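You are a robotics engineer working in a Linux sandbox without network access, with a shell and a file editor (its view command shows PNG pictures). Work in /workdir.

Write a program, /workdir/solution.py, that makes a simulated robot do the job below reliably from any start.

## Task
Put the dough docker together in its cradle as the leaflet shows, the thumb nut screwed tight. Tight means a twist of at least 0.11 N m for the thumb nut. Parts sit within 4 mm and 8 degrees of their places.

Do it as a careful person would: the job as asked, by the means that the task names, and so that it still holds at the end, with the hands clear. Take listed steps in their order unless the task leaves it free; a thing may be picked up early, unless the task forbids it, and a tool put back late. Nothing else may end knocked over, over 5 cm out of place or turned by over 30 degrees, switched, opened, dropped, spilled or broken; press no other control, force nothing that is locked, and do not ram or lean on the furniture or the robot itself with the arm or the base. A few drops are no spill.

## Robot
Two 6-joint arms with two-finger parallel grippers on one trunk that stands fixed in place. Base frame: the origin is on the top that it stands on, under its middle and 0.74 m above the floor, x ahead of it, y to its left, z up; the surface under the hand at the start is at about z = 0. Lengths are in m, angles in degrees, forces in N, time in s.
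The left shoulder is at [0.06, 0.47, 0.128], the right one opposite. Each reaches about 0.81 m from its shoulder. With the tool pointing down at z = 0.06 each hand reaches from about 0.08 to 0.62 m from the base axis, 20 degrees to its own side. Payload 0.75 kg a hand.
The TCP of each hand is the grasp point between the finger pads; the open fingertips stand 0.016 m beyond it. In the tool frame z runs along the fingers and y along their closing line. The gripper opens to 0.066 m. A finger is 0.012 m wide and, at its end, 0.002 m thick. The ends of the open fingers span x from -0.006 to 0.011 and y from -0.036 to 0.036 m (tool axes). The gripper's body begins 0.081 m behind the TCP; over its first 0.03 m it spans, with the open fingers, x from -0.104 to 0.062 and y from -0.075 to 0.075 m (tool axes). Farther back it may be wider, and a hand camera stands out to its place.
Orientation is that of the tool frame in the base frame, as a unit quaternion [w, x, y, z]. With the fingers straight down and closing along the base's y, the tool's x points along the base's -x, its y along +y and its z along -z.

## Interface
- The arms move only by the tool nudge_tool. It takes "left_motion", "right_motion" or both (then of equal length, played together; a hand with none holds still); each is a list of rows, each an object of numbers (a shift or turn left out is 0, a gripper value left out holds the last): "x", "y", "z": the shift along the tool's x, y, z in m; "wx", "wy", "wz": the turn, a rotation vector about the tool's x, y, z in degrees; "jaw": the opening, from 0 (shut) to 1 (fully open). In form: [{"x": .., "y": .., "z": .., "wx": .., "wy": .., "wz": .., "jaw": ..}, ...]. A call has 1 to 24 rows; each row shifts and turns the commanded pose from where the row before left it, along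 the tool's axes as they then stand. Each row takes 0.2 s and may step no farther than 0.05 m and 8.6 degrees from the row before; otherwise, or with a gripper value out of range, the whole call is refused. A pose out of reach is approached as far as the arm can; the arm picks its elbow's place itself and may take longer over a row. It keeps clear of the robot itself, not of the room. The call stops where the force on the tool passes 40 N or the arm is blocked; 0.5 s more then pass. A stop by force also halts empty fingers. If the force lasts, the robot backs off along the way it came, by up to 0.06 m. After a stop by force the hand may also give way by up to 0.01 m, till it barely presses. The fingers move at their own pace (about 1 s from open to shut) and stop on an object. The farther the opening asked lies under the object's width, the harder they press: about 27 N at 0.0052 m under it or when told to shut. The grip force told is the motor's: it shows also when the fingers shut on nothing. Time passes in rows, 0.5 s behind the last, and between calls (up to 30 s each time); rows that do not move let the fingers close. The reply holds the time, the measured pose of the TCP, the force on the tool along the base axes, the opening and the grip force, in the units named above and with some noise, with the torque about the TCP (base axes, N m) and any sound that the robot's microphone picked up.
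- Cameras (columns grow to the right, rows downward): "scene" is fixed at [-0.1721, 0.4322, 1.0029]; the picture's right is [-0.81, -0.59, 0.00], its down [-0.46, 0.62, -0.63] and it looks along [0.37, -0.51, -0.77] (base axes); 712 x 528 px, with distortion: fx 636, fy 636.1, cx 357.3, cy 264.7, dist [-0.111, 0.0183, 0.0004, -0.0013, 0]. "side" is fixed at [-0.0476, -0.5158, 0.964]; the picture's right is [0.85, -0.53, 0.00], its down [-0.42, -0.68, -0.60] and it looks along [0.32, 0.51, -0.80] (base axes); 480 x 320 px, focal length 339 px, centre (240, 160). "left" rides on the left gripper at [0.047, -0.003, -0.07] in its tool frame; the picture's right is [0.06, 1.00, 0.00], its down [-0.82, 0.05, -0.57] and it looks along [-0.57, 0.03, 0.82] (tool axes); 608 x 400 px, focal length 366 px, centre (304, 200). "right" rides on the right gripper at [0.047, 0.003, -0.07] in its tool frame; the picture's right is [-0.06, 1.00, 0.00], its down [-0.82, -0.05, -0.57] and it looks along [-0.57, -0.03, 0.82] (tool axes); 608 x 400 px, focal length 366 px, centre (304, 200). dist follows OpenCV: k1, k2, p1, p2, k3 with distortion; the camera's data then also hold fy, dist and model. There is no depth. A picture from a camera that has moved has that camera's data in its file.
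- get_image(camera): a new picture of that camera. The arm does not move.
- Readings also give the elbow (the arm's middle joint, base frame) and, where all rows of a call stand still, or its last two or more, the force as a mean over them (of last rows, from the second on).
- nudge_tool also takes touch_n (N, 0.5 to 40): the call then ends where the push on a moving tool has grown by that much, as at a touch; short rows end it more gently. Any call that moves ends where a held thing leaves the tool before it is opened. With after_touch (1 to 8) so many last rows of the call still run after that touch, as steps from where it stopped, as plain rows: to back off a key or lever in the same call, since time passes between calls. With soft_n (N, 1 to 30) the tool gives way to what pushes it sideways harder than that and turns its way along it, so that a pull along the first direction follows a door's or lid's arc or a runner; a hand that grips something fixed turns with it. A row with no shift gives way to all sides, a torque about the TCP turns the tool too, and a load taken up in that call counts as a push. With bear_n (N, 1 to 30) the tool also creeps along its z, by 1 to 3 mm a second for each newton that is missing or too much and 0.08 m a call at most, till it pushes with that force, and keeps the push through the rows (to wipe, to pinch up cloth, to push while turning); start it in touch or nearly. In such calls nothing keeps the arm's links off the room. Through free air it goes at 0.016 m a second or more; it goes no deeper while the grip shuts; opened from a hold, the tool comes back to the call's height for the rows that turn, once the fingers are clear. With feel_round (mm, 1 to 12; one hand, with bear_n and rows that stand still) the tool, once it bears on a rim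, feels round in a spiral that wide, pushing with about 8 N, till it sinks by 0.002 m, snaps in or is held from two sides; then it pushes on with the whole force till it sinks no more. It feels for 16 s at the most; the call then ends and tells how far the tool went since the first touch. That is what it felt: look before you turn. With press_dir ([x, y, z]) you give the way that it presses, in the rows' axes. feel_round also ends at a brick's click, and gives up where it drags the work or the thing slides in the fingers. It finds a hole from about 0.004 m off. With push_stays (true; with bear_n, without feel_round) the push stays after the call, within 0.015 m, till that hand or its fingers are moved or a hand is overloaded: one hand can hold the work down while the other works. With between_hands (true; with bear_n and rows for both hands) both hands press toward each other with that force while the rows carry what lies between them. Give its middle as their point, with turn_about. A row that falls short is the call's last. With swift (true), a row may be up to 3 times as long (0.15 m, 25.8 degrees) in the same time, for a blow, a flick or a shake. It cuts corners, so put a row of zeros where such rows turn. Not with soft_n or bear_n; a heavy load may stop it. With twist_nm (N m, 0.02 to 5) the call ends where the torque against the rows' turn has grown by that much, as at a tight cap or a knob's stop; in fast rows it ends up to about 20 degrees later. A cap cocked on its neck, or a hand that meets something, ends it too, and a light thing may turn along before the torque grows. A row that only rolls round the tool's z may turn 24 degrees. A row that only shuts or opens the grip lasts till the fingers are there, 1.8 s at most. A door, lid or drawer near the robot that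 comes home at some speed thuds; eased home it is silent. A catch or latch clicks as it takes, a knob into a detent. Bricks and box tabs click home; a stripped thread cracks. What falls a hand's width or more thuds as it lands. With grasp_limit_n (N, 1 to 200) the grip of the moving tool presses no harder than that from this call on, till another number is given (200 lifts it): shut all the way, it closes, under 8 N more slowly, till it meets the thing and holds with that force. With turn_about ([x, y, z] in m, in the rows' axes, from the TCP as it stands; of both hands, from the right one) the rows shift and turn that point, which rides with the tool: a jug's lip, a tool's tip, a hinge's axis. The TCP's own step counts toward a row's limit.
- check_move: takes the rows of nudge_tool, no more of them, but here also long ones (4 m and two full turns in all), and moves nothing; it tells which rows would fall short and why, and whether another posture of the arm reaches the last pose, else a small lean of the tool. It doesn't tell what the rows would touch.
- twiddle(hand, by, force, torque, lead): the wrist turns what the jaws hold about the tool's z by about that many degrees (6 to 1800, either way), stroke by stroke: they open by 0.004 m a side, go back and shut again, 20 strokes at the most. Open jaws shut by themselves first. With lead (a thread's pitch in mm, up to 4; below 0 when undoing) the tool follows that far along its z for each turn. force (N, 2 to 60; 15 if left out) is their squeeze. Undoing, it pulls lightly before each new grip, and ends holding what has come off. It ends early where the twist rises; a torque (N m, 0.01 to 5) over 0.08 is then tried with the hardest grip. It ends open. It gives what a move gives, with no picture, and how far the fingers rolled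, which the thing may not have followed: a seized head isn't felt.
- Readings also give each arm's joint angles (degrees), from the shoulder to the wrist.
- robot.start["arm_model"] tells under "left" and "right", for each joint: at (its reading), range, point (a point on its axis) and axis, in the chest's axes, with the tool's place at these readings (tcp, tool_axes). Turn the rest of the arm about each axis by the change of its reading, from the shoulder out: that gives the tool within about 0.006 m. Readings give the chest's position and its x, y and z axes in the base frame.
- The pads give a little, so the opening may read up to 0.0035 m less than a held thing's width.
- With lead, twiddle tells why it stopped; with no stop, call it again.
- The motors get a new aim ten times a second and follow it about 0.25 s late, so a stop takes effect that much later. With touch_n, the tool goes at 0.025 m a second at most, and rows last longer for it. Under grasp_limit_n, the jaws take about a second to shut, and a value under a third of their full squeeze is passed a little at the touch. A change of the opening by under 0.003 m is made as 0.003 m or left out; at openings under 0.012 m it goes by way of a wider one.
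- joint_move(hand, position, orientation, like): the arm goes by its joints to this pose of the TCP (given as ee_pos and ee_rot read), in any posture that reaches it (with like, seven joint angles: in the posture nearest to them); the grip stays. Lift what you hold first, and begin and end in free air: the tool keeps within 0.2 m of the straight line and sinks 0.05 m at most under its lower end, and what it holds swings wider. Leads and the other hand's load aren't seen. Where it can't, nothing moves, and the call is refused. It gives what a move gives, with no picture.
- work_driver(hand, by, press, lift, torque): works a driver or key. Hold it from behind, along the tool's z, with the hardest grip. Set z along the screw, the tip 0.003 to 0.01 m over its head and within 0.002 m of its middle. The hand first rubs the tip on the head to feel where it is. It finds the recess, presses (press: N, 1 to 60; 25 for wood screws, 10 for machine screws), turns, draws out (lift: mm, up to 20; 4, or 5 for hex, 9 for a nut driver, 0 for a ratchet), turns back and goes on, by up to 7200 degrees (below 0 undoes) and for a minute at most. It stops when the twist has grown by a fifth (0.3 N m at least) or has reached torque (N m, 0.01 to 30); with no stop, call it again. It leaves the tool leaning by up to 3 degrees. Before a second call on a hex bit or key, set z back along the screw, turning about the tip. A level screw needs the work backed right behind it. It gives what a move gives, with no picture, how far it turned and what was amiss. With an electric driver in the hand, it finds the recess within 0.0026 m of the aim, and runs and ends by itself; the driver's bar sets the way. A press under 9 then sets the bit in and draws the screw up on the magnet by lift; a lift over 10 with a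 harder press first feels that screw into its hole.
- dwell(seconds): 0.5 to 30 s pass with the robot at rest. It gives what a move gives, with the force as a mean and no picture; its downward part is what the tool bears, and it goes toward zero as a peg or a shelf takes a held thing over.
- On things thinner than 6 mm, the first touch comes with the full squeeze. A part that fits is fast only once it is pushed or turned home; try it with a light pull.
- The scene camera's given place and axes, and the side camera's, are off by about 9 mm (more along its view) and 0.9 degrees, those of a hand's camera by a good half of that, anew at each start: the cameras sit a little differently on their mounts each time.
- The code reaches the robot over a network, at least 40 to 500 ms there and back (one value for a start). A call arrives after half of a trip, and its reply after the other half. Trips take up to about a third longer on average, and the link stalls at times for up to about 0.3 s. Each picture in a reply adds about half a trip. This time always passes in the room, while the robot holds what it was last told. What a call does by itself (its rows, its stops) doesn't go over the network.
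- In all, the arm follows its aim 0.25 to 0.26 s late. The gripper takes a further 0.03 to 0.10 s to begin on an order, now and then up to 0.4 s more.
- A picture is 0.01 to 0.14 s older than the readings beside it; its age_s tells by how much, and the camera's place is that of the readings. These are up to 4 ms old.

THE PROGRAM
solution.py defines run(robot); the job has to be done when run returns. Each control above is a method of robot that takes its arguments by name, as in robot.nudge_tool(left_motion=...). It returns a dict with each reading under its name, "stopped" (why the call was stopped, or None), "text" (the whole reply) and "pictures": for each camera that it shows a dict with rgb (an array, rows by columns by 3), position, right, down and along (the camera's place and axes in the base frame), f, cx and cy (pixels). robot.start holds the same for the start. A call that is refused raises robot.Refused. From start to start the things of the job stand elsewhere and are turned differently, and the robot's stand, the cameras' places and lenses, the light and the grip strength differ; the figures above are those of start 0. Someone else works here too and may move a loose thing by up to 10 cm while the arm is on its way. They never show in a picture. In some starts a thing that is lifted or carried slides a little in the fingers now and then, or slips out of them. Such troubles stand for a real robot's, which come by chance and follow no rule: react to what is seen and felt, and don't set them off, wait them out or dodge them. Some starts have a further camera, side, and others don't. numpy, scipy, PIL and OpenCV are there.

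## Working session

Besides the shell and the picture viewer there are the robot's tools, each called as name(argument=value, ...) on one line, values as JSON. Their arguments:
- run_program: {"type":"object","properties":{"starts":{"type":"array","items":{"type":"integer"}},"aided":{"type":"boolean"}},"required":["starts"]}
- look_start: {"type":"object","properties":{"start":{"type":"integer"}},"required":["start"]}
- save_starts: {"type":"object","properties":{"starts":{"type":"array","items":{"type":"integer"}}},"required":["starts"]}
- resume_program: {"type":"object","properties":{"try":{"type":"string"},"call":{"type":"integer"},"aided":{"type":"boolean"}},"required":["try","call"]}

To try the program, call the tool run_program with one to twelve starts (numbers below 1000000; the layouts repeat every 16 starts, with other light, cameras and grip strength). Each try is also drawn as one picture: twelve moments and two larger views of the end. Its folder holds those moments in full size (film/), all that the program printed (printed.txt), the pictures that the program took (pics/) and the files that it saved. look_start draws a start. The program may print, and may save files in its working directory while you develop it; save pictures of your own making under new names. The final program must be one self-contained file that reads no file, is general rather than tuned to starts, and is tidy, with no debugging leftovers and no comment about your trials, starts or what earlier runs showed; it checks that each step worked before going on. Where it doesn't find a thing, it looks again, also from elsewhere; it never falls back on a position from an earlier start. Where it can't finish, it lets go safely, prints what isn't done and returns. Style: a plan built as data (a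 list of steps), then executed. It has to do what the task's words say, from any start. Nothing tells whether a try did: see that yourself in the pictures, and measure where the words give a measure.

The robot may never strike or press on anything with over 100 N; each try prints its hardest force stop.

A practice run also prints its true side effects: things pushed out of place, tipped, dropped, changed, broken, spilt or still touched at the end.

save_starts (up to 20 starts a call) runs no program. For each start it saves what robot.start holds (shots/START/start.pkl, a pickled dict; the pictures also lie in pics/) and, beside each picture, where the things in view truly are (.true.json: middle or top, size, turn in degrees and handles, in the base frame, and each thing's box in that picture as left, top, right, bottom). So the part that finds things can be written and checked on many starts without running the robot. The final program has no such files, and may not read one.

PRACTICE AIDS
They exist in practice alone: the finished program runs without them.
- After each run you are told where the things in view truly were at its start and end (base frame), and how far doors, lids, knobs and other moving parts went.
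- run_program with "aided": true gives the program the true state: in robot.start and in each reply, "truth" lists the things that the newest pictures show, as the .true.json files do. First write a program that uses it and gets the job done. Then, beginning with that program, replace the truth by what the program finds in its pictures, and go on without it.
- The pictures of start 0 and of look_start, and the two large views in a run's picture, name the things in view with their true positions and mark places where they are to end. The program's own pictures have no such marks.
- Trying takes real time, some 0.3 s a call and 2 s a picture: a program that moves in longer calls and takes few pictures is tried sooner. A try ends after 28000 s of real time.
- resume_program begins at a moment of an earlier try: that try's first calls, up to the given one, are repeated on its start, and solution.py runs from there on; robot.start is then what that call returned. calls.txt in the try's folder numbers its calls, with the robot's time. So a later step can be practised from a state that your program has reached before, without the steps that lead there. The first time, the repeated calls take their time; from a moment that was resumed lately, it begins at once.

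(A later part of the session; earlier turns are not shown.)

View /workdir/v/sc0.png

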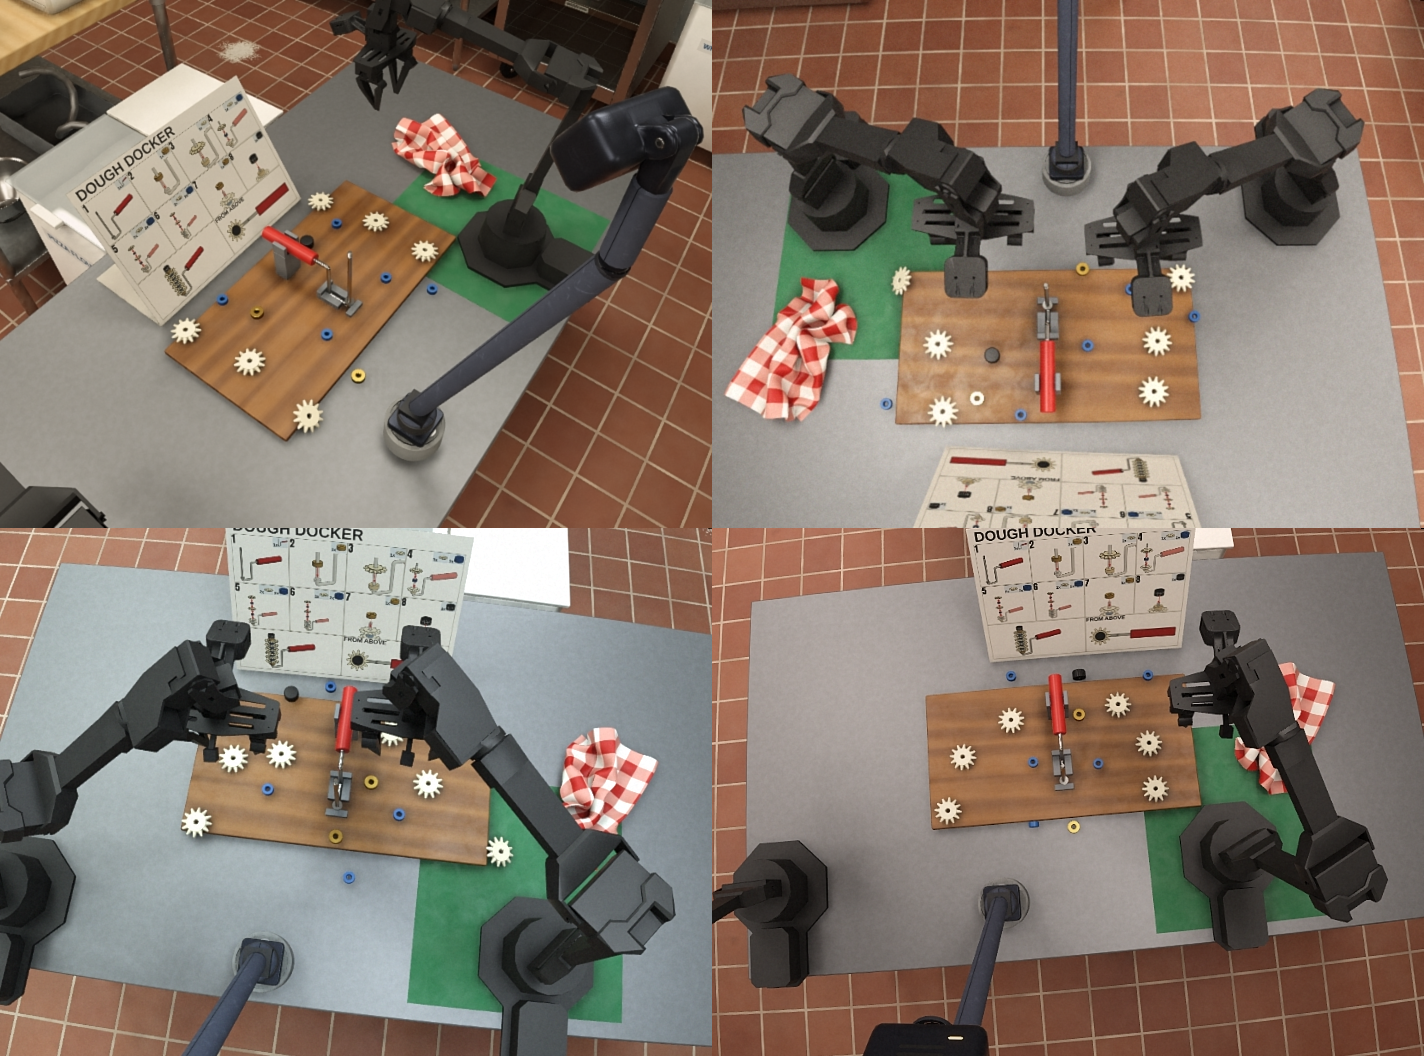

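View /workdir/v/sc1.png

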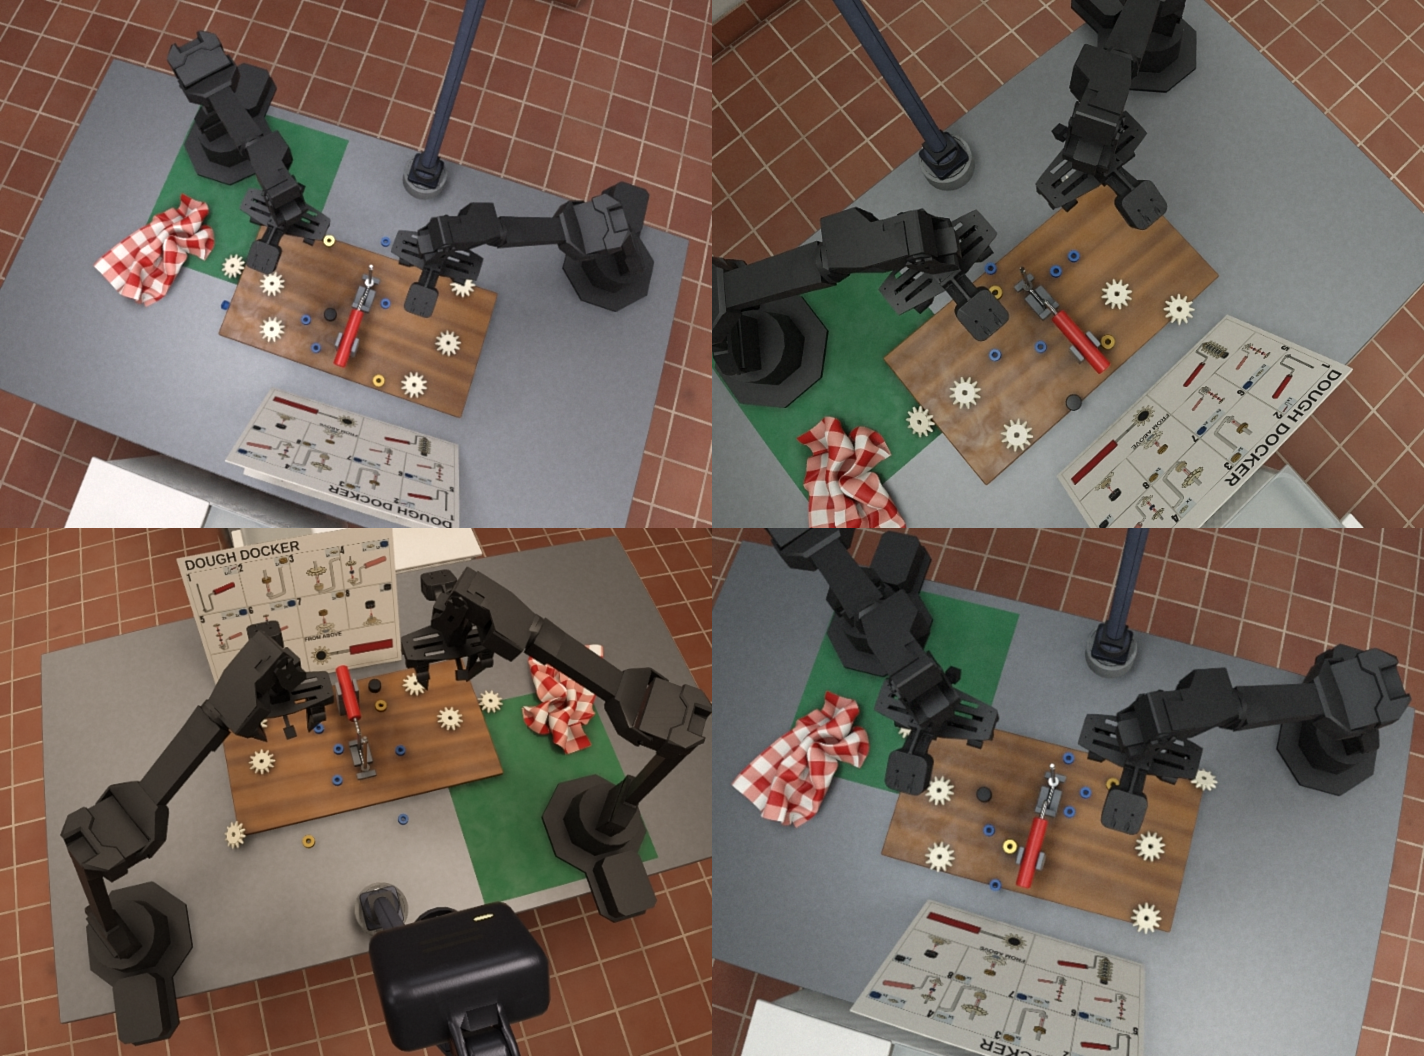

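View /workdir/v/sc2.png

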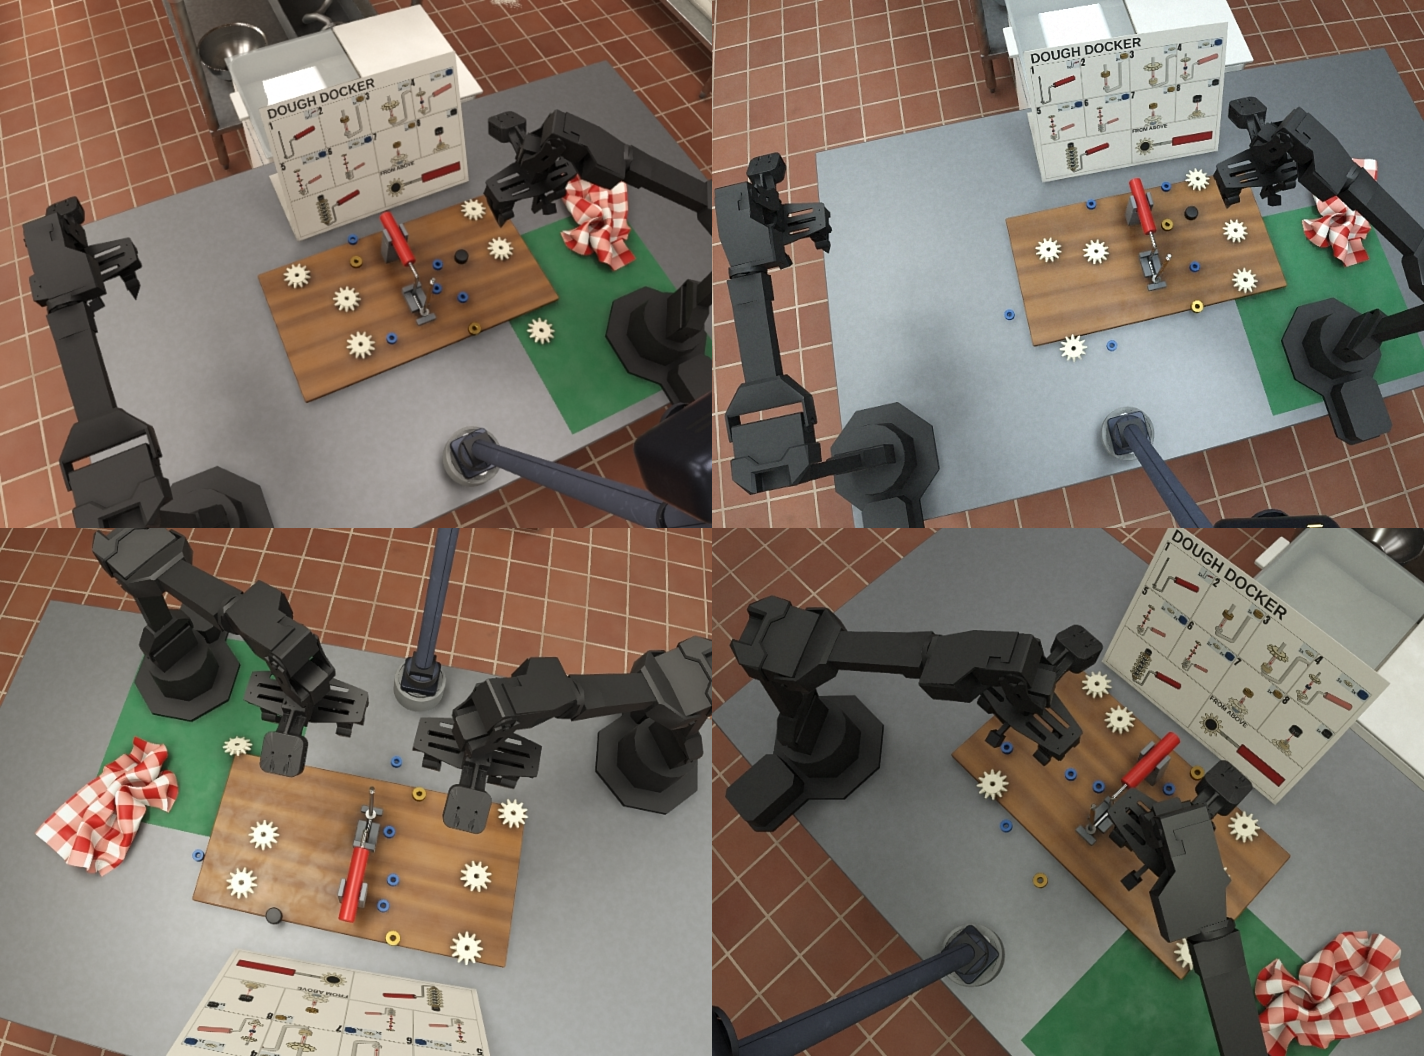

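View /workdir/v/sc3.png

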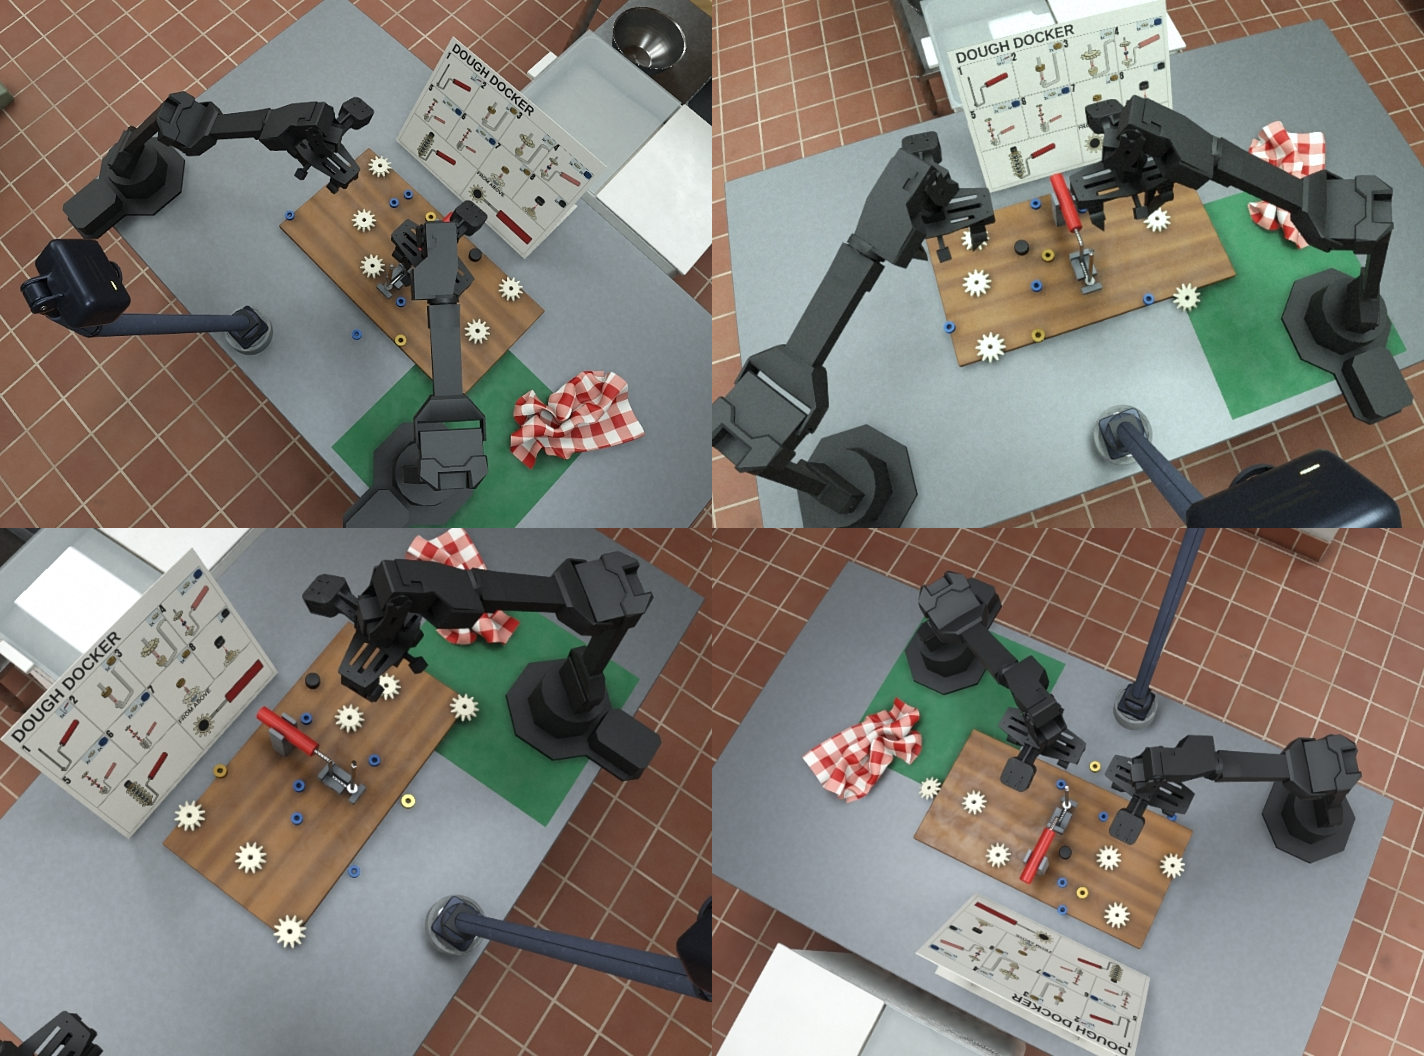

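```bash
cd /workdir; python3 -c "
import json,pickle,collections
for s in range(16):
    th={}
    t=json.load(open(f'shots/{s}/pics/000_scene.true.json'))['things']
    print('---',s)
    for x in sorted(t,key=lambda x:x['name']):
        if x['name']=='napkin': continue
        print('   ',x['name'][:14].ljust(14),x['centre'],'tilt',x.get('tilt'),'yaw',x.get('yaw') if x.get('tilt') not in (0,180) or 'docker' in x['name'] else '', x['size'] if 'board' in x['name'] else '')
"

```

```text
--- 0
    docker frame   [0.331, -0.14, 0.095] tilt 0 yaw -90.0 
    end bush       [0.136, -0.032, 0.005] tilt 180 yaw  
    end bush       [0.365, -0.023, 0.019] tilt 0 yaw  
    pin wheel      [0.156, 0.085, 0.017] tilt 35 yaw 90.0 
    pin wheel      [0.305, 0.065, 0.019] tilt 0 yaw  
    pin wheel      [0.444, 0.086, 0.019] tilt 0 yaw  
    pin wheel      [0.191, -0.341, 0.019] tilt 0 yaw  
    pin wheel      [0.318, -0.349, 0.019] tilt 0 yaw  
    pin wheel      [0.449, -0.327, 0.019] tilt 0 yaw  
    thumb nut      [0.397, -0.214, 0.023] tilt 0 yaw  
    wheel spacer   [0.132, -0.276, 0.005] tilt 0 yaw  
    wheel spacer   [0.229, -0.062, 0.019] tilt 0 yaw  
    wheel spacer   [0.216, -0.236, 0.019] tilt 0 yaw  
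    wheel spacer   [0.381, -0.294, 0.019] tilt 0 yaw  
    wheel spacer   [0.438, -0.006, 0.019] tilt 0 yaw  
--- 1
    docker board   [0.355, -0.04, 0.054] tilt 0 yaw -90.0 [0.56, 0.29, 0.107]
    docker frame   [0.381, -0.04, 0.095] tilt 0 yaw -90.0 
    end bush       [0.212, 0.028, 0.019] tilt 0 yaw  
    end bush       [0.455, -0.169, 0.019] tilt 0 yaw  
    pin wheel      [0.232, 0.219, 0.019] tilt 0 yaw  
    pin wheel      [0.355, 0.165, 0.019] tilt 0 yaw  
    pin wheel      [0.448, 0.153, 0.019] tilt 0 yaw  
    pin wheel      [0.23, -0.324, 0.018] tilt 35 yaw 6.0 
    pin wheel      [0.355, -0.245, 0.019] tilt 0 yaw  
    pin wheel      [0.478, -0.231, 0.019] tilt 0 yaw  
    thumb nut      [0.377, -0.143, 0.023] tilt 0 yaw  
    wheel spacer   [0.254, 0.12, 0.019] tilt 0 yaw  
    wheel spacer   [0.463, -0.34, 0.005] tilt 0 yaw  
    wheel spacer   [0.309, 0.239, 0.019] tilt 0 yaw  
    wheel spacer   [0.485, -0.09, 0.019] tilt 0 yaw  
    wheel spacer   [0.361, 0.034, 0.019] tilt 0 yaw  
--- 2
    docker board   [0.355, -0.09, 0.054] tilt 0 yaw -90.0 [0.56, 0.29, 0.107]
    docker frame   [0.381, -0.09, 0.095] tilt 0 yaw -90.0 
    end bush       [0.23, -0.094, 0.019] tilt 0 yaw  
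    end bush       [0.339, -0.146, 0.019] tilt 0 yaw  
    pin wheel      [0.226, 0.16, 0.019] tilt 0 yaw  
    pin wheel      [0.355, 0.115, 0.019] tilt 0 yaw  
    pin wheel      [0.374, 0.027, 0.019] tilt 0 yaw  
    pin wheel      [0.239, -0.393, 0.01] tilt 17 yaw -65.0 
    pin wheel      [0.443, -0.173, 0.019] tilt 0 yaw  
    pin wheel      [0.349, -0.251, 0.019] tilt 0 yaw  
    thumb nut      [0.499, 0.027, 0.023] tilt 0 yaw  
    wheel spacer   [0.162, -0.126, 0.005] tilt 0 yaw  
    wheel spacer   [0.284, -0.203, 0.019] tilt 0 yaw  
    wheel spacer   [0.303, 0.041, 0.019] tilt 0 yaw  
    wheel spacer   [0.495, -0.235, 0.019] tilt 0 yaw  
    wheel spacer   [0.531, -0.045, 0.005] tilt 180 yaw  
--- 3
    docker frame   [0.331, -0.14, 0.095] tilt 0 yaw -90.0 
    end bush       [0.141, -0.152, 0.005] tilt 0 yaw  
    end bush       [0.374, -0.184, 0.019] tilt 0 yaw  
    pin wheel      [0.195, 0.102, 0.019] tilt 0 yaw  
    pin wheel      [0.305, 0.065, 0.019] tilt 0 yaw  
    pin wheel      [0.375, -0.041, 0.019] tilt 0 yaw  
    pin wheel      [0.203, -0.327, 0.019] tilt 0 yaw  
    pin wheel      [0.3, -0.324, 0.019] tilt 0 yaw  
    pin wheel      [0.389, -0.268, 0.019] tilt 0 yaw  
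    thumb nut      [0.465, -0.192, 0.014] tilt 90 yaw 90.0 
    wheel spacer   [0.153, -0.071, 0.01] tilt 90 yaw 89.0 
    wheel spacer   [0.281, -0.08, 0.019] tilt 0 yaw  
    wheel spacer   [0.266, -0.214, 0.019] tilt 0 yaw  
    wheel spacer   [0.478, -0.046, 0.005] tilt 180 yaw  
    wheel spacer   [0.449, -0.339, 0.019] tilt 0 yaw  
--- 4
    docker board   [0.355, -0.04, 0.054] tilt 0 yaw -90.0 [0.56, 0.29, 0.107]
    docker frame   [0.381, -0.04, 0.095] tilt 0 yaw -90.0 
    end bush       [0.22, -0.158, 0.019] tilt 0 yaw  
    end bush       [0.481, 0.047, 0.019] tilt 0 yaw  
    pin wheel      [0.219, 0.158, 0.019] tilt 0 yaw  
    pin wheel      [0.355, 0.165, 0.019] tilt 0 yaw  
    pin wheel      [0.465, 0.122, 0.019] tilt 0 yaw  
    pin wheel      [0.344, -0.345, 0.009] tilt 15 yaw 155.0 
    pin wheel      [0.355, -0.245, 0.019] tilt 0 yaw  
    pin wheel      [0.451, -0.209, 0.019] tilt 0 yaw  
    thumb nut      [0.379, -0.099, 0.023] tilt 0 yaw  
    wheel spacer   [0.176, -0.037, 0.005] tilt 0 yaw  
    wheel spacer   [0.434, -0.329, 0.011] tilt 51 yaw -23.0 
    wheel spacer   [0.316, 0.008, 0.019] tilt 0 yaw  
    wheel spacer   [0.458, -0.104, 0.019] tilt 0 yaw  
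    wheel spacer   [0.407, -0.146, 0.019] tilt 0 yaw  
--- 5
    docker board   [0.355, -0.04, 0.054] tilt 0 yaw -90.0 [0.56, 0.29, 0.107]
    docker frame   [0.381, -0.04, 0.095] tilt 0 yaw -90.0 
    end bush       [0.254, -0.091, 0.019] tilt 0 yaw  
    end bush       [0.453, 0.002, 0.019] tilt 0 yaw  
    pin wheel      [0.19, 0.15, 0.011] tilt 19 yaw -132.0 
    pin wheel      [0.4, 0.072, 0.019] tilt 0 yaw  
    pin wheel      [0.495, 0.138, 0.019] tilt 0 yaw  
    pin wheel      [0.341, -0.337, 0.012] tilt 23 yaw 136.0 
    pin wheel      [0.355, -0.245, 0.019] tilt 0 yaw  
    pin wheel      [0.469, -0.223, 0.019] tilt 0 yaw  
    thumb nut      [0.492, -0.113, 0.023] tilt 0 yaw  
    wheel spacer   [0.214, -0.069, 0.019] tilt 0 yaw  
    wheel spacer   [0.296, 0.017, 0.019] tilt 0 yaw  
    wheel spacer   [0.296, 0.06, 0.019] tilt 0 yaw  
    wheel spacer   [0.339, -0.163, 0.019] tilt 0 yaw  
    wheel spacer   [0.381, -0.093, 0.019] tilt 0 yaw  
--- 6
    docker board   [0.355, -0.04, 0.054] tilt 0 yaw -90.0 [0.56, 0.29, 0.107]
    docker frame   [0.381, -0.04, 0.095] tilt 0 yaw -90.0 
    end bush       [0.168, 0.106, 0.005] tilt 0 yaw  
    end bush       [0.42, -0.109, 0.019] tilt 0 yaw  
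    pin wheel      [0.214, 0.247, 0.016] tilt 30 yaw -118.0 
    pin wheel      [0.355, 0.165, 0.019] tilt 0 yaw  
    pin wheel      [0.445, 0.165, 0.019] tilt 0 yaw  
    pin wheel      [0.38, -0.349, 0.005] tilt 0 yaw  
    pin wheel      [0.355, -0.245, 0.019] tilt 0 yaw  
    pin wheel      [0.454, -0.196, 0.019] tilt 0 yaw  
    thumb nut      [0.47, -0.108, 0.023] tilt 0 yaw  
    wheel spacer   [0.167, -0.09, 0.005] tilt 0 yaw  
    wheel spacer   [0.309, -0.122, 0.019] tilt 0 yaw  
    wheel spacer   [0.276, 0.021, 0.019] tilt 0 yaw  
    wheel spacer   [0.4, 0.033, 0.019] tilt 0 yaw  
    wheel spacer   [0.343, 0.003, 0.019] tilt 0 yaw  
--- 7
    docker board   [0.355, -0.04, 0.054] tilt 0 yaw -90.0 [0.56, 0.29, 0.107]
    docker frame   [0.381, -0.04, 0.095] tilt 0 yaw -90.0 
    end bush       [0.26, 0.069, 0.019] tilt 0 yaw  
    end bush       [0.422, -0.087, 0.019] tilt 0 yaw  
    pin wheel      [0.204, 0.235, 0.016] tilt 32 yaw -176.0 
    pin wheel      [0.355, 0.165, 0.019] tilt 0 yaw  
    pin wheel      [0.485, 0.189, 0.019] tilt 0 yaw  
    pin wheel      [0.244, -0.343, 0.01] tilt 17 yaw -101.0 
    pin wheel      [0.355, -0.245, 0.019] tilt 0 yaw  
    pin wheel      [0.474, -0.208, 0.019] tilt 0 yaw  
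    thumb nut      [0.341, -0.16, 0.023] tilt 0 yaw  
    wheel spacer   [0.232, -0.025, 0.019] tilt 0 yaw  
    wheel spacer   [0.288, 0.023, 0.019] tilt 0 yaw  
    wheel spacer   [0.331, 0.003, 0.019] tilt 0 yaw  
    wheel spacer   [0.403, -0.133, 0.019] tilt 0 yaw  
    wheel spacer   [0.497, -0.094, 0.019] tilt 0 yaw  
--- 8
    docker board   [0.355, -0.04, 0.054] tilt 0 yaw -90.0 [0.56, 0.29, 0.107]
    docker frame   [0.381, -0.04, 0.095] tilt 0 yaw -90.0 
    end bush       [0.218, -0.12, 0.019] tilt 0 yaw  
    end bush       [0.446, 0.039, 0.019] tilt 0 yaw  
    pin wheel      [0.274, 0.101, 0.019] tilt 0 yaw  
    pin wheel      [0.375, 0.089, 0.019] tilt 0 yaw  
    pin wheel      [0.463, 0.164, 0.019] tilt 0 yaw  
    pin wheel      [0.165, -0.249, 0.005] tilt 0 yaw  
    pin wheel      [0.359, -0.259, 0.019] tilt 0 yaw  
    pin wheel      [0.469, -0.252, 0.019] tilt 0 yaw  
    thumb nut      [0.372, -0.17, 0.023] tilt 0 yaw  
    wheel spacer   [0.263, 0.04, 0.019] tilt 0 yaw  
    wheel spacer   [0.288, -0.13, 0.019] tilt 0 yaw  
    wheel spacer   [0.326, -0.089, 0.019] tilt 0 yaw  
    wheel spacer   [0.375, -0.116, 0.019] tilt 0 yaw  
    wheel spacer   [0.499, 0.025, 0.019] tilt 0 yaw  
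--- 9
    docker board   [0.355, -0.14, 0.054] tilt 0 yaw -90.0 [0.56, 0.29, 0.107]
    docker frame   [0.381, -0.14, 0.095] tilt 0 yaw -90.0 
    end bush       [0.211, -0.209, 0.019] tilt 0 yaw  
    end bush       [0.402, -0.201, 0.019] tilt 0 yaw  
    pin wheel      [0.188, 0.061, 0.01] tilt 17 yaw 140.0 
    pin wheel      [0.377, -0.034, 0.019] tilt 0 yaw  
    pin wheel      [0.404, 0.064, 0.019] tilt 0 yaw  
    pin wheel      [0.242, -0.328, 0.019] tilt 0 yaw  
    pin wheel      [0.355, -0.345, 0.019] tilt 0 yaw  
    pin wheel      [0.494, -0.302, 0.019] tilt 0 yaw  
    thumb nut      [0.416, -0.261, 0.023] tilt 0 yaw  
    wheel spacer   [0.176, -0.017, 0.005] tilt 0 yaw  
    wheel spacer   [0.296, -0.231, 0.019] tilt 0 yaw  
    wheel spacer   [0.287, 0.174, 0.005] tilt 180 yaw  
    wheel spacer   [0.492, -0.226, 0.019] tilt 0 yaw  
    wheel spacer   [0.487, -0.051, 0.019] tilt 0 yaw  
--- 10
    docker board   [0.355, -0.04, 0.054] tilt 0 yaw -90.0 [0.56, 0.29, 0.107]
    docker frame   [0.381, -0.04, 0.095] tilt 0 yaw -90.0 
    end bush       [0.225, 0.039, 0.019] tilt 0 yaw  
    end bush       [0.49, 0.041, 0.019] tilt 0 yaw  
    pin wheel      [0.226, 0.215, 0.019] tilt 0 yaw  
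    pin wheel      [0.355, 0.165, 0.019] tilt 0 yaw  
    pin wheel      [0.481, 0.168, 0.019] tilt 0 yaw  
    pin wheel      [0.198, -0.319, 0.014] tilt 26 yaw -125.0 
    pin wheel      [0.359, -0.222, 0.019] tilt 0 yaw  
    pin wheel      [0.452, -0.238, 0.019] tilt 0 yaw  
    thumb nut      [0.496, -0.167, 0.023] tilt 0 yaw  
    wheel spacer   [0.165, -0.014, 0.005] tilt 0 yaw  
    wheel spacer   [0.419, -0.333, 0.005] tilt 0 yaw  
    wheel spacer   [0.307, -0.001, 0.019] tilt 0 yaw  
    wheel spacer   [0.439, 0.014, 0.019] tilt 0 yaw  
    wheel spacer   [0.391, 0.022, 0.019] tilt 0 yaw  
--- 11
    docker board   [0.355, 0.01, 0.054] tilt 0 yaw -90.0 [0.56, 0.29, 0.107]
    docker frame   [0.381, 0.01, 0.095] tilt 0 yaw -90.0 
    end bush       [0.165, 0.012, 0.005] tilt 0 yaw  
    end bush       [0.494, -0.052, 0.019] tilt 0 yaw  
    pin wheel      [0.224, 0.191, 0.019] tilt 0 yaw  
    pin wheel      [0.472, 0.117, 0.019] tilt 0 yaw  
    pin wheel      [0.494, 0.196, 0.019] tilt 0 yaw  
    pin wheel      [0.254, -0.251, 0.019] tilt 0 yaw  
    pin wheel      [0.374, -0.195, 0.019] tilt 0 yaw  
    pin wheel      [0.478, -0.176, 0.019] tilt 0 yaw  
    thumb nut      [0.364, 0.168, 0.023] tilt 0 yaw  
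    wheel spacer   [0.19, 0.123, 0.005] tilt 0 yaw  
    wheel spacer   [0.334, 0.106, 0.019] tilt 0 yaw  
    wheel spacer   [0.289, 0.223, 0.019] tilt 0 yaw  
    wheel spacer   [0.436, -0.036, 0.019] tilt 0 yaw  
    wheel spacer   [0.352, 0.055, 0.019] tilt 0 yaw  
--- 12
    docker board   [0.355, -0.14, 0.054] tilt 0 yaw -90.0 [0.56, 0.29, 0.107]
    docker frame   [0.381, -0.14, 0.095] tilt 0 yaw -90.0 
    end bush       [0.221, -0.243, 0.019] tilt 0 yaw  
    end bush       [0.473, -0.09, 0.019] tilt 0 yaw  
    pin wheel      [0.295, -0.081, 0.019] tilt 0 yaw  
    pin wheel      [0.358, 0.011, 0.019] tilt 0 yaw  
    pin wheel      [0.481, 0.083, 0.019] tilt 0 yaw  
    pin wheel      [0.226, -0.379, 0.019] tilt 0 yaw  
    pin wheel      [0.355, -0.345, 0.019] tilt 0 yaw  
    pin wheel      [0.479, -0.332, 0.019] tilt 0 yaw  
    thumb nut      [0.479, -0.223, 0.023] tilt 0 yaw  
    wheel spacer   [0.164, -0.166, 0.005] tilt 0 yaw  
    wheel spacer   [0.282, -0.183, 0.019] tilt 0 yaw  
    wheel spacer   [0.244, 0.138, 0.019] tilt 0 yaw  
    wheel spacer   [0.438, -0.006, 0.019] tilt 0 yaw  
    wheel spacer   [0.477, -0.014, 0.019] tilt 0 yaw  
--- 13
    docker board   [0.355, -0.04, 0.054] tilt 0 yaw -90.0 [0.56, 0.29, 0.107]
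    docker frame   [0.381, -0.04, 0.095] tilt 0 yaw -90.0 
    end bush       [0.218, 0.084, 0.019] tilt 0 yaw  
    end bush       [0.365, 0.018, 0.019] tilt 0 yaw  
    pin wheel      [0.225, 0.174, 0.019] tilt 0 yaw  
    pin wheel      [0.355, 0.165, 0.019] tilt 0 yaw  
    pin wheel      [0.448, 0.144, 0.019] tilt 0 yaw  
    pin wheel      [0.199, -0.207, 0.014] tilt 26 yaw -148.0 
    pin wheel      [0.37, -0.214, 0.019] tilt 0 yaw  
    pin wheel      [0.462, -0.264, 0.019] tilt 0 yaw  
    thumb nut      [0.397, 0.062, 0.023] tilt 0 yaw  
    wheel spacer   [0.218, -0.135, 0.019] tilt 0 yaw  
    wheel spacer   [0.312, 0.058, 0.019] tilt 0 yaw  
    wheel spacer   [0.286, 0.237, 0.019] tilt 0 yaw  
    wheel spacer   [0.443, -0.08, 0.019] tilt 0 yaw  
    wheel spacer   [0.482, 0.007, 0.019] tilt 0 yaw  
--- 14
    docker board   [0.355, -0.09, 0.054] tilt 0 yaw -90.0 [0.56, 0.29, 0.107]
    docker frame   [0.381, -0.09, 0.095] tilt 0 yaw -90.0 
    end bush       [0.193, -0.137, 0.005] tilt 0 yaw  
    end bush       [0.499, 0.024, 0.019] tilt 0 yaw  
    pin wheel      [0.222, 0.175, 0.019] tilt 0 yaw  
    pin wheel      [0.355, 0.115, 0.019] tilt 0 yaw  
    pin wheel      [0.49, 0.121, 0.019] tilt 0 yaw  
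    pin wheel      [0.211, -0.349, 0.019] tilt 0 yaw  
    pin wheel      [0.355, -0.295, 0.019] tilt 0 yaw  
    pin wheel      [0.372, -0.2, 0.019] tilt 0 yaw  
    thumb nut      [0.473, -0.219, 0.023] tilt 0 yaw  
    wheel spacer   [0.196, 0.025, 0.005] tilt 0 yaw  
    wheel spacer   [0.286, -0.16, 0.019] tilt 0 yaw  
    wheel spacer   [0.333, 0.011, 0.019] tilt 0 yaw  
    wheel spacer   [0.367, -0.039, 0.019] tilt 0 yaw  
    wheel spacer   [0.436, -0.151, 0.019] tilt 0 yaw  
--- 15
    docker board   [0.355, -0.04, 0.054] tilt 0 yaw -90.0 [0.56, 0.29, 0.107]
    docker frame   [0.381, -0.04, 0.095] tilt 0 yaw -90.0 
    end bush       [0.169, -0.024, 0.005] tilt 0 yaw  
    end bush       [0.445, 0.075, 0.019] tilt 0 yaw  
    pin wheel      [0.305, 0.228, 0.019] tilt 0 yaw  
    pin wheel      [0.35, 0.094, 0.019] tilt 0 yaw  
    pin wheel      [0.456, 0.163, 0.019] tilt 0 yaw  
    pin wheel      [0.382, -0.342, 0.01] tilt 17 yaw -42.0 
    pin wheel      [0.368, -0.232, 0.019] tilt 0 yaw  
    pin wheel      [0.451, -0.128, 0.019] tilt 0 yaw  
    thumb nut      [0.382, 0.003, 0.023] tilt 0 yaw  
    wheel spacer   [0.245, -0.074, 0.019] tilt 0 yaw  
    wheel spacer   [0.271, 0.044, 0.019] tilt 0 yaw  
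    wheel spacer   [0.201, 0.183, 0.011] tilt 55 yaw 93.0 
    wheel spacer   [0.497, 0.052, 0.019] tilt 0 yaw  
    wheel spacer   [0.444, 0.026, 0.019] tilt 0 yaw  
```

```bash
cd /workdir; cat > solution.py <<'EOF'
import numpy as np, os
from scipy.spatial.transform import Rotation as Rot
def q2R(q): return Rot.from_quat([q[1],q[2],q[3],q[0]]).as_matrix()
def R2q(R):
    q=Rot.from_matrix(R).as_quat(); return [float(q[3]),float(q[0]),float(q[1]),float(q[2])]
DOWN=np.diag([-1.,1,-1])
def ori(yaw=0,pitch=0):
    return Rot.from_euler('z',yaw,degrees=True).as_matrix()@Rot.from_euler('y',-pitch,degrees=True).as_matrix()@DOWN
def run(robot):
    print(os.getcwd(), os.listdir('.'), [x for x in dir(robot) if not x.startswith('_')])
    print(os.path.exists('/workdir/shots'))
    st=robot.start
    def go(h,p,R):
        r=robot.joint_move(hand=h,position=list(map(float,p)),orientation=R2q(R))
        print('goal',p,np.round(R2q(R),3)); print(r['text']); print(list(r.keys()), list(r.get('pictures',{}).keys()))
        return r
    r=robot.nudge_tool(right_motion=[{'z':-0.01}])
    print(r['text'], list(r['pictures'].keys()))
    r=robot.nudge_tool(right_motion=[{}])
    print(r['text'], list(r['pictures'].keys()))
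    for p,pitch in [((0.42,-0.14,0.30),25),((0.45,-0.06,0.25),25),((0.45,-0.14,0.25),25),((0.45,-0.22,0.25),25),((0.50,-0.06,0.28),30),((0.50,-0.14,0.28),30),((0.50,-0.22,0.28),30)]:
        go('right',p,ori(0,pitch))
        r=robot.get_image(camera='right')
    print(r['text'])
    go('right',(0.25,-0.14,0.25),ori(0,0))
    r=robot.get_image(camera='right')
    r=robot.get_image(camera='scene')
    print(robot.check_move(right_motion=[{'z':0.1},{'x':0.3}]))
EOF
```

```text
(no output)
```

run_program(starts=[0], aided=true)

```text
start 0: the program crashed; ended at 11 s after 11 calls; force stops 0; side effects: none; picture: runs/002_start0/film.png
truly, at the start (base frame, m): end bush middle [0.136, -0.032, 0.005], turned 54.0 degrees; pin wheel middle [0.156, 0.085, 0.017], turned 90.0 degrees; wheel spacer middle [0.132, -0.276, 0.005], turned -88.0 degrees; pin wheel middle [0.305, 0.065, 0.019], turned -69.0 degrees; wheel spacer middle [0.229, -0.062, 0.019], turned -172.0 degrees; pin wheel middle [0.444, 0.086, 0.019], turned -80.0 degrees; wheel spacer middle [0.216, -0.236, 0.019], turned -42.0 degrees; pin wheel middle [0.191, -0.341, 0.019], turned -128.0 degrees; wheel spacer middle [0.381, -0.294, 0.019], turned -92.0 degrees; pin wheel middle [0.318, -0.349, 0.019], turned -60.0 degrees; wheel spacer middle [0.438, -0.006, 0.019], turned -124.0 degrees; pin wheel middle [0.449, -0.327, 0.019], turned 86.0 degrees; end bush middle [0.365, -0.023, 0.019], turned 29.0 degrees; thumb nut middle [0.397, -0.214, 0.023], turned -86.0 degrees; docker frame middle [0.331, -0.14, 0.095], turned -90.0 degrees; napkin middle [0.311, -0.608, 0.02], its own corners [[0.301, -0.514, 0.0], [0.172, -0.622, 0.023], [0.398, -0.751, 0.0], [0.419, -0.629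, 0.005]], 40% lying open
truly, at the end (base frame, m): end bush middle [0.136, -0.032, 0.005], turned 54.0 degrees; pin wheel middle [0.156, 0.085, 0.017], turned 90.0 degrees; wheel spacer middle [0.132, -0.276, 0.005], turned -88.0 degrees; pin wheel middle [0.305, 0.065, 0.019], turned -69.0 degrees; wheel spacer middle [0.229, -0.062, 0.019], turned -172.0 degrees; pin wheel middle [0.444, 0.086, 0.019], turned -80.0 degrees; wheel spacer middle [0.216, -0.236, 0.019], turned -42.0 degrees; pin wheel middle [0.191, -0.341, 0.019], turned -128.0 degrees; wheel spacer middle [0.381, -0.294, 0.019], turned -92.0 degrees; pin wheel middle [0.318, -0.349, 0.019], turned -60.0 degrees; wheel spacer middle [0.438, -0.006, 0.019], turned -124.0 degrees; pin wheel middle [0.449, -0.327, 0.019], turned 86.0 degrees; end bush middle [0.365, -0.023, 0.019], turned 29.0 degrees; thumb nut middle [0.397, -0.214, 0.023], turned -86.0 degrees; docker frame middle [0.331, -0.14, 0.095], turned -90.0 degrees; docker leaflet middle [0.594, -0.108, 0.133], turned -90.0 degrees
0.03]
right_grip_width: 0.066
right_gripper_force: 0.1
right_joint angles: [47.5, 20.5, 0.0, 64.0, -18.4, 80.6, 47.8]
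right_elbow: [0.1691, -0.3509, 0.3877]
chest position: [0.0001, 0.0001, 0.1282]
chest axes: [[1.0, 0.0, 0.0], [0.0, 1.0, 0.0], [0.0, 0.0, 1.0]]
['stopped', 'text', 't', 'left_ee_pos', 'left_ee_rot', 'left_wrist_force', 'left_wrist_torque', 'left_grip_width', 'left_gripper_force', 'left_joint angles', 'left_elbow', 'right_ee_pos', 'right_ee_rot', 'right_wrist_force', 'right_wrist_torque', 'right_grip_width', 'right_gripper_force', 'right_joint angles', 'right_elbow', 'chest position', 'chest axes', 'truth', 'pictures'] []
goal (0.45, -0.22, 0.25) [0.216 0.    0.976 0.   ]
t: 9.9
left_ee_pos: [0.3967, 0.4685, 0.289]
left_ee_rot: [-0.009, 0.0, 1.0, 0.002]
left_wrist_force: [0.3, -0.1, -1.0]
left_wrist_torque: [-0.01, 0.03, 0.03]
left_grip_width: 0.066
left_gripper_force: 0.0
left_joint angles: [0.3, -2.6, 0.0, 81.3, -0.2, 102.3, 0.2]
left_elbow: [0.1058, 0.4699, 0.4302]
right_ee_pos: [0.4514, -0.217, 0.2368]
right_ee_rot: [0.204, 0.001, 0.979, -0.011]
right_wrist_force: [2.8, 2.5, 0.8]
right_wrist_torque: [-0.01, 0.0, -0.04]
right_grip_width: 0.066
right_gripper_force: 0.0
right_joint angles: [39.5, 8.7, 0.0, 80.5, -16.3, 73.6, 41.7]
right_elbow: [0.1401, -0.4039, 0.4159]
chest position: [0.0001, 0.0001, 0.1282]
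chest axes: [[1.0, 0.0, 0.0], [0.0, 1.0, 0.0], [0.0, 0.0, 1.0]]
['stopped', 'text', 't', 'left_ee_pos', 'left_ee_rot', 'left_wrist_force', 'left_wrist_torque', 'left_grip_width', 'left_gripper_force', 'left_joint angles', 'left_elbow', 'right_ee_pos', 'right_ee_rot', 'right_wrist_force', 'right_wrist_torque', 'right_grip_width', 'right_gripper_force', 'right_joint angles', 'right_elbow', 'chest position', 'chest axes', 'truth', 'pictures'] []
Traceback (most recent call last):
  File "solution.py", line 22, in run
    go('right',p,ori(0,pitch))
    ~~^^^^^^^^^^^^^^^^^^^^^^^^
  File "solution.py", line 14, in go
    r=robot.joint_move(hand=h,position=list(map(float,p)),orientation=R2q(R))
Refused: it found no way there; nothing moved
```

```bash
cd /workdir; ls -R runs | head -80; cat runs/002_start0/calls.txt; head -c 6000 runs/002_start0/printed.txt
```

```text
runs:
002_start0

runs/002_start0:
calls.txt
film
film.png
pics
printed.txt
solution.py

runs/002_start0/film:
00_0s.png
01_0s.png
02_0s.png
03_6s.png
04_6s.png
05_6s.png
06_6s.png
07_6s.png
08_6s.png
09_11s.png
10_11s.png
11_11s.png

runs/002_start0/pics:
000_left.json
000_left.png
000_right.json
000_right.png
000_scene.json
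000_scene.png
000_side.json
000_side.png
004_right.json
004_right.png
007_right.json
007_right.png
009_right.json
009_right.png
011_right.json
011_right.png
1 0.9 s nudge_tool
2 2.0 s nudge_tool
3 3.8 s joint_move
4 4.1 s get_image
5 5.8 s joint_move
6 6.2 s get_image
7 8.0 s joint_move
8 8.3 s get_image
9 9.9 s joint_move
10 10.2 s get_image
/workdir/runs/002_start0 ['.link', 'solution.py', 'printed.txt', 'pics'] ['Refused', 'start']
True
t: 0.9
left_ee_pos: [0.3966, 0.4684, 0.289]
left_ee_rot: [-0.009, 0.0, 1.0, 0.001]
left_wrist_force: [0.0, -0.3, -0.2]
left_wrist_torque: [-0.04, -0.01, 0.0]
left_grip_width: 0.066
left_gripper_force: 0.0
left_joint angles: [0.3, -2.6, 0.0, 81.3, -0.1, 102.3, 0.2]
left_elbow: [0.1058, 0.4699, 0.4302]
right_ee_pos: [0.3489, -0.4106, 0.3044]
right_ee_rot: [-0.01, 0.0, 1.0, -0.004]
right_wrist_force: [-2.5, -0.2, -1.8]
right_wrist_torque: [-0.01, -0.04, 0.0]
right_grip_width: 0.066
right_gripper_force: 0.1
right_joint angles: [11.7, -9.8, 0.0, 86.3, -0.1, 104.8, 11.6]
right_elbow: [0.067, -0.4681, 0.434]
right joints allow a turn about the tool's z of: [160.0, -180.0]
chest position: [0.0001, 0.0001, 0.1282]
chest axes: [[1.0, 0.0, 0.0], [0.0, 1.0, 0.0], [0.0, 0.0, 1.0]] []
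t: 2.0
left_ee_pos: [0.3966, 0.4684, 0.289]
left_ee_rot: [-0.009, 0.0, 1.0, 0.001]
left_wrist_force: [0.2, 0.5, -0.4]
left_mean force: [0.13, 0.1, -0.09]
left_wrist_torque: [-0.01, 0.04, -0.07]
left_grip_width: 0.066
left_gripper_force: 0.1
left_joint angles: [0.3, -2.6, 0.0, 81.3, -0.1, 102.3, 0.2]
left_elbow: [0.1058, 0.4699, 0.4302]
right_ee_pos: [0.3487, -0.4106, 0.3047]
right_ee_rot: [-0.01, 0.0, 1.0, -0.004]
right_wrist_force: [-1.9, -0.6, -1.3]
right_mean force: [-1.62, 0.01, -1.69]
right_wrist_torque: [-0.01, -0.06, 0.01]
right_grip_width: 0.066
right_gripper_force: 0.0
right_joint angles: [11.7, -9.8, 0.0, 86.2, -0.1, 104.9, 11.6]
right_elbow: [0.067, -0.4681, 0.434]
right joints allow a turn about the tool's z of: [160.0, -180.0]
chest position: [0.0001, 0.0001, 0.1282]
chest axes: [[1.0, 0.0, 0.0], [0.0, 1.0, 0.0], [0.0, 0.0, 1.0]] []
goal (0.42, -0.14, 0.3) [0.216 0.    0.976 0.   ]
t: 3.8
left_ee_pos: [0.3966, 0.4685, 0.289]
left_ee_rot: [-0.009, 0.0, 1.0, 0.002]
left_wrist_force: [1.0, 0.3, 0.2]
left_wrist_torque: [-0.02, 0.01, -0.02]
left_grip_width: 0.066
left_gripper_force: 0.1
left_joint angles: [0.3, -2.6, 0.0, 81.3, -0.2, 102.3, 0.2]
left_elbow: [0.1058, 0.4699, 0.4302]
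right_ee_pos: [0.4187, -0.1408, 0.2889]
right_ee_rot: [0.205, -0.005, 0.979, -0.011]
right_wrist_force: [-2.2, -3.3, -1.7]
right_wrist_torque: [-0.02, 0.0, 0.01]
right_grip_width: 0.066
right_gripper_force: 0.1
right_joint angles: [50.1, 16.8, 0.0, 58.9, -18.6, 89.6, 47.2]
right_elbow: [0.152, -0.3598, 0.3981]
chest position: [0.0001, 0.0001, 0.1282]
chest axes: [[1.0, 0.0, 0.0], [0.0, 1.0, 0.0], [0.0, 0.0, 1.0]]
['stopped', 'text', 't', 'left_ee_pos', 'left_ee_rot', 'left_wrist_force', 'left_wrist_torque', 'left_grip_width', 'left_gripper_force', 'left_joint angles', 'left_elbow', 'right_ee_pos', 'right_ee_rot', 'right_wrist_force', 'right_wrist_torque', 'right_grip_width', 'right_gripper_force', 'right_joint angles', 'right_elbow', 'chest position', 'chest axes', 'truth', 'pictures'] []
goal (0.45, -0.06, 0.25) [0.216 0.    0.976 0.   ]
t: 5.8
left_ee_pos: [0.3966, 0.4685, 0.289]
left_ee_rot: [-0.009, 0.0, 1.0, 0.002]
left_wrist_force: [0.0, -0.4, 1.3]
left_wrist_torque: [-0.02, 0.03, -0.02]
left_grip_width: 0.066
left_gripper_force: 0.0
left_joint angles: [0.3, -2.6, 0.0, 81.3, -0.2, 102.3, 0.2]
left_elbow: [0.1058, 0.4699, 0.4302]
right_ee_pos: [0.4507, -0.0619, 0.2383]
right_ee_rot: [0.206, -0.003, 0.979, -0.012]
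right_wrist_force: [-2.0, -5.0, -2.2]
right_wrist_torque: [0.01, 0.02, 0.03]
right_grip_width: 0.066
right_gripper_force: 0.0
right_joint angles: [53.1, 37.7, 0.0, 34.4, -19.6, 93.9, 48.9]
right_elbow: [0.199, -0.286, 0.329]
chest position: [0.0001, 0.0001, 0.1282]
chest axes: [[1.0, 0.0, 0.0], [0.0, 1.0, 0.0], [0.0, 0.0, 1.0]]
['stopped', 'text', 't', 'left_ee_pos', 'left_ee_rot', 'left_wrist_force', 'left_wrist_torque', 'left_grip_width', 'left_gripper_force', 'left_joint angles', 'left_elbow', 'right_ee_pos', 'right_ee_rot', 'right_wrist_force', 'right_wrist_torque', 'right_grip_width', 'right_gripper_force', 'right_joint angles', 'right_elbow', 'chest position', 'chest axes', 'truth', 'pictures'] []
goal (0.45, -0.14, 0.25) [0.216 0.    0.976 0.   ]
t: 8.0
left_ee_pos: [0.3967, 0.4685, 0.289]
left_ee_rot: [-0.009, 0.0, 1.0, 0.002]
left_wrist_force: [-0.2, -0.7, -0.5]
left_wrist_torque: [-0.08, -0.02, 0.02]
left_grip_width: 0.066
left_gripper_force: 0.0
left_joint angles: [0.3, -2.6, 0.0, 81.3, -0.2, 102.3, 0.2]
left_elbow: [0.1058, 0.4699, 0.4302]
right_ee_pos: [0.4504, -0.1363, 0.2338]
right_ee_rot: [0.205, -0.002, 0.979, -0.014]
right_wrist_force: [2.1, 2.5, 1.7]
right_wrist_torque: [-0.01, -0.01, -0.03]
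right_grip_width: 0.066
right_gripper_force: 0.1
right_joint angles: [47.5, 20.5, 0.0, 64.0, -18.4, 80.6, 47.8]
right_elbow: [0.1691, -0.3509, 0.3877]
chest position: [0.0001, 0.0001, 0.1282]
chest axes: [[1.0, 0.0, 0.0], [0.0, 1.0, 0.0], [0.0, 0.0, 1.0]]
['stopped', 'text', 't', 'left_ee_pos', 'left_ee_rot', 'left_wrist_force', 'left_wrist_torque', 'left_grip_width', 'left_gripper_force', 'left_joint angles', 'left_elbow', 'right_ee_pos', 'right_ee_rot', 'right_wrist_force', 'right_wrist_torque', 'right_grip_width', 'right_gripper_force', 'right_joint angles', 'right_elbow', 'chest position', 'chest axes', 'truth', 'pictures'] []
goal (0.45, -0.22, 0.25) [0.216 0.    0.976 0.   ]
t: 9.9
left_ee_pos: [0.3967, 0.4685, 0.289]
left_ee_rot: [-0.009, 0.0, 1.0, 0.002]
left_wrist_force: [0.3, -0.1, -1.0]
left_wrist_torque: [-0.01, 0.03, 0.03]
left_grip_width: 0.066
left_gripper_force: 0.0
left_joint angles: [0.3, -2.6, 0.0, 81.3, -0.2, 102.3, 0.2]
left_elbow: [0.1058, 0.4699, 0.4302]
right_ee_pos: [0.4514, -0.217, 0.2368]
right_ee_rot: [0.204, 0.001, 0.979, -0.011]
right_wrist_force: [2.8, 2.5, 0.8]
right_wrist_torque: [-0.01, 0.0, -0.04]
right_grip_width: 0.066
right_gripper_force: 0.0
right_joint angles: [39.5, 8.7, 0.0, 80.5, -16.3, 73.6, 41.7]
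right_elbow: [0.1401, -0.4039, 0.4159]
chest position: [0.0001, 0.0001, 0.1282]
chest axes: [[1.0, 0.0, 0.0], [0.0, 1.0, 0.0], [0.0, 0.0, 1.0]]
['stopped', 'text', 't', 'left_ee_pos
```

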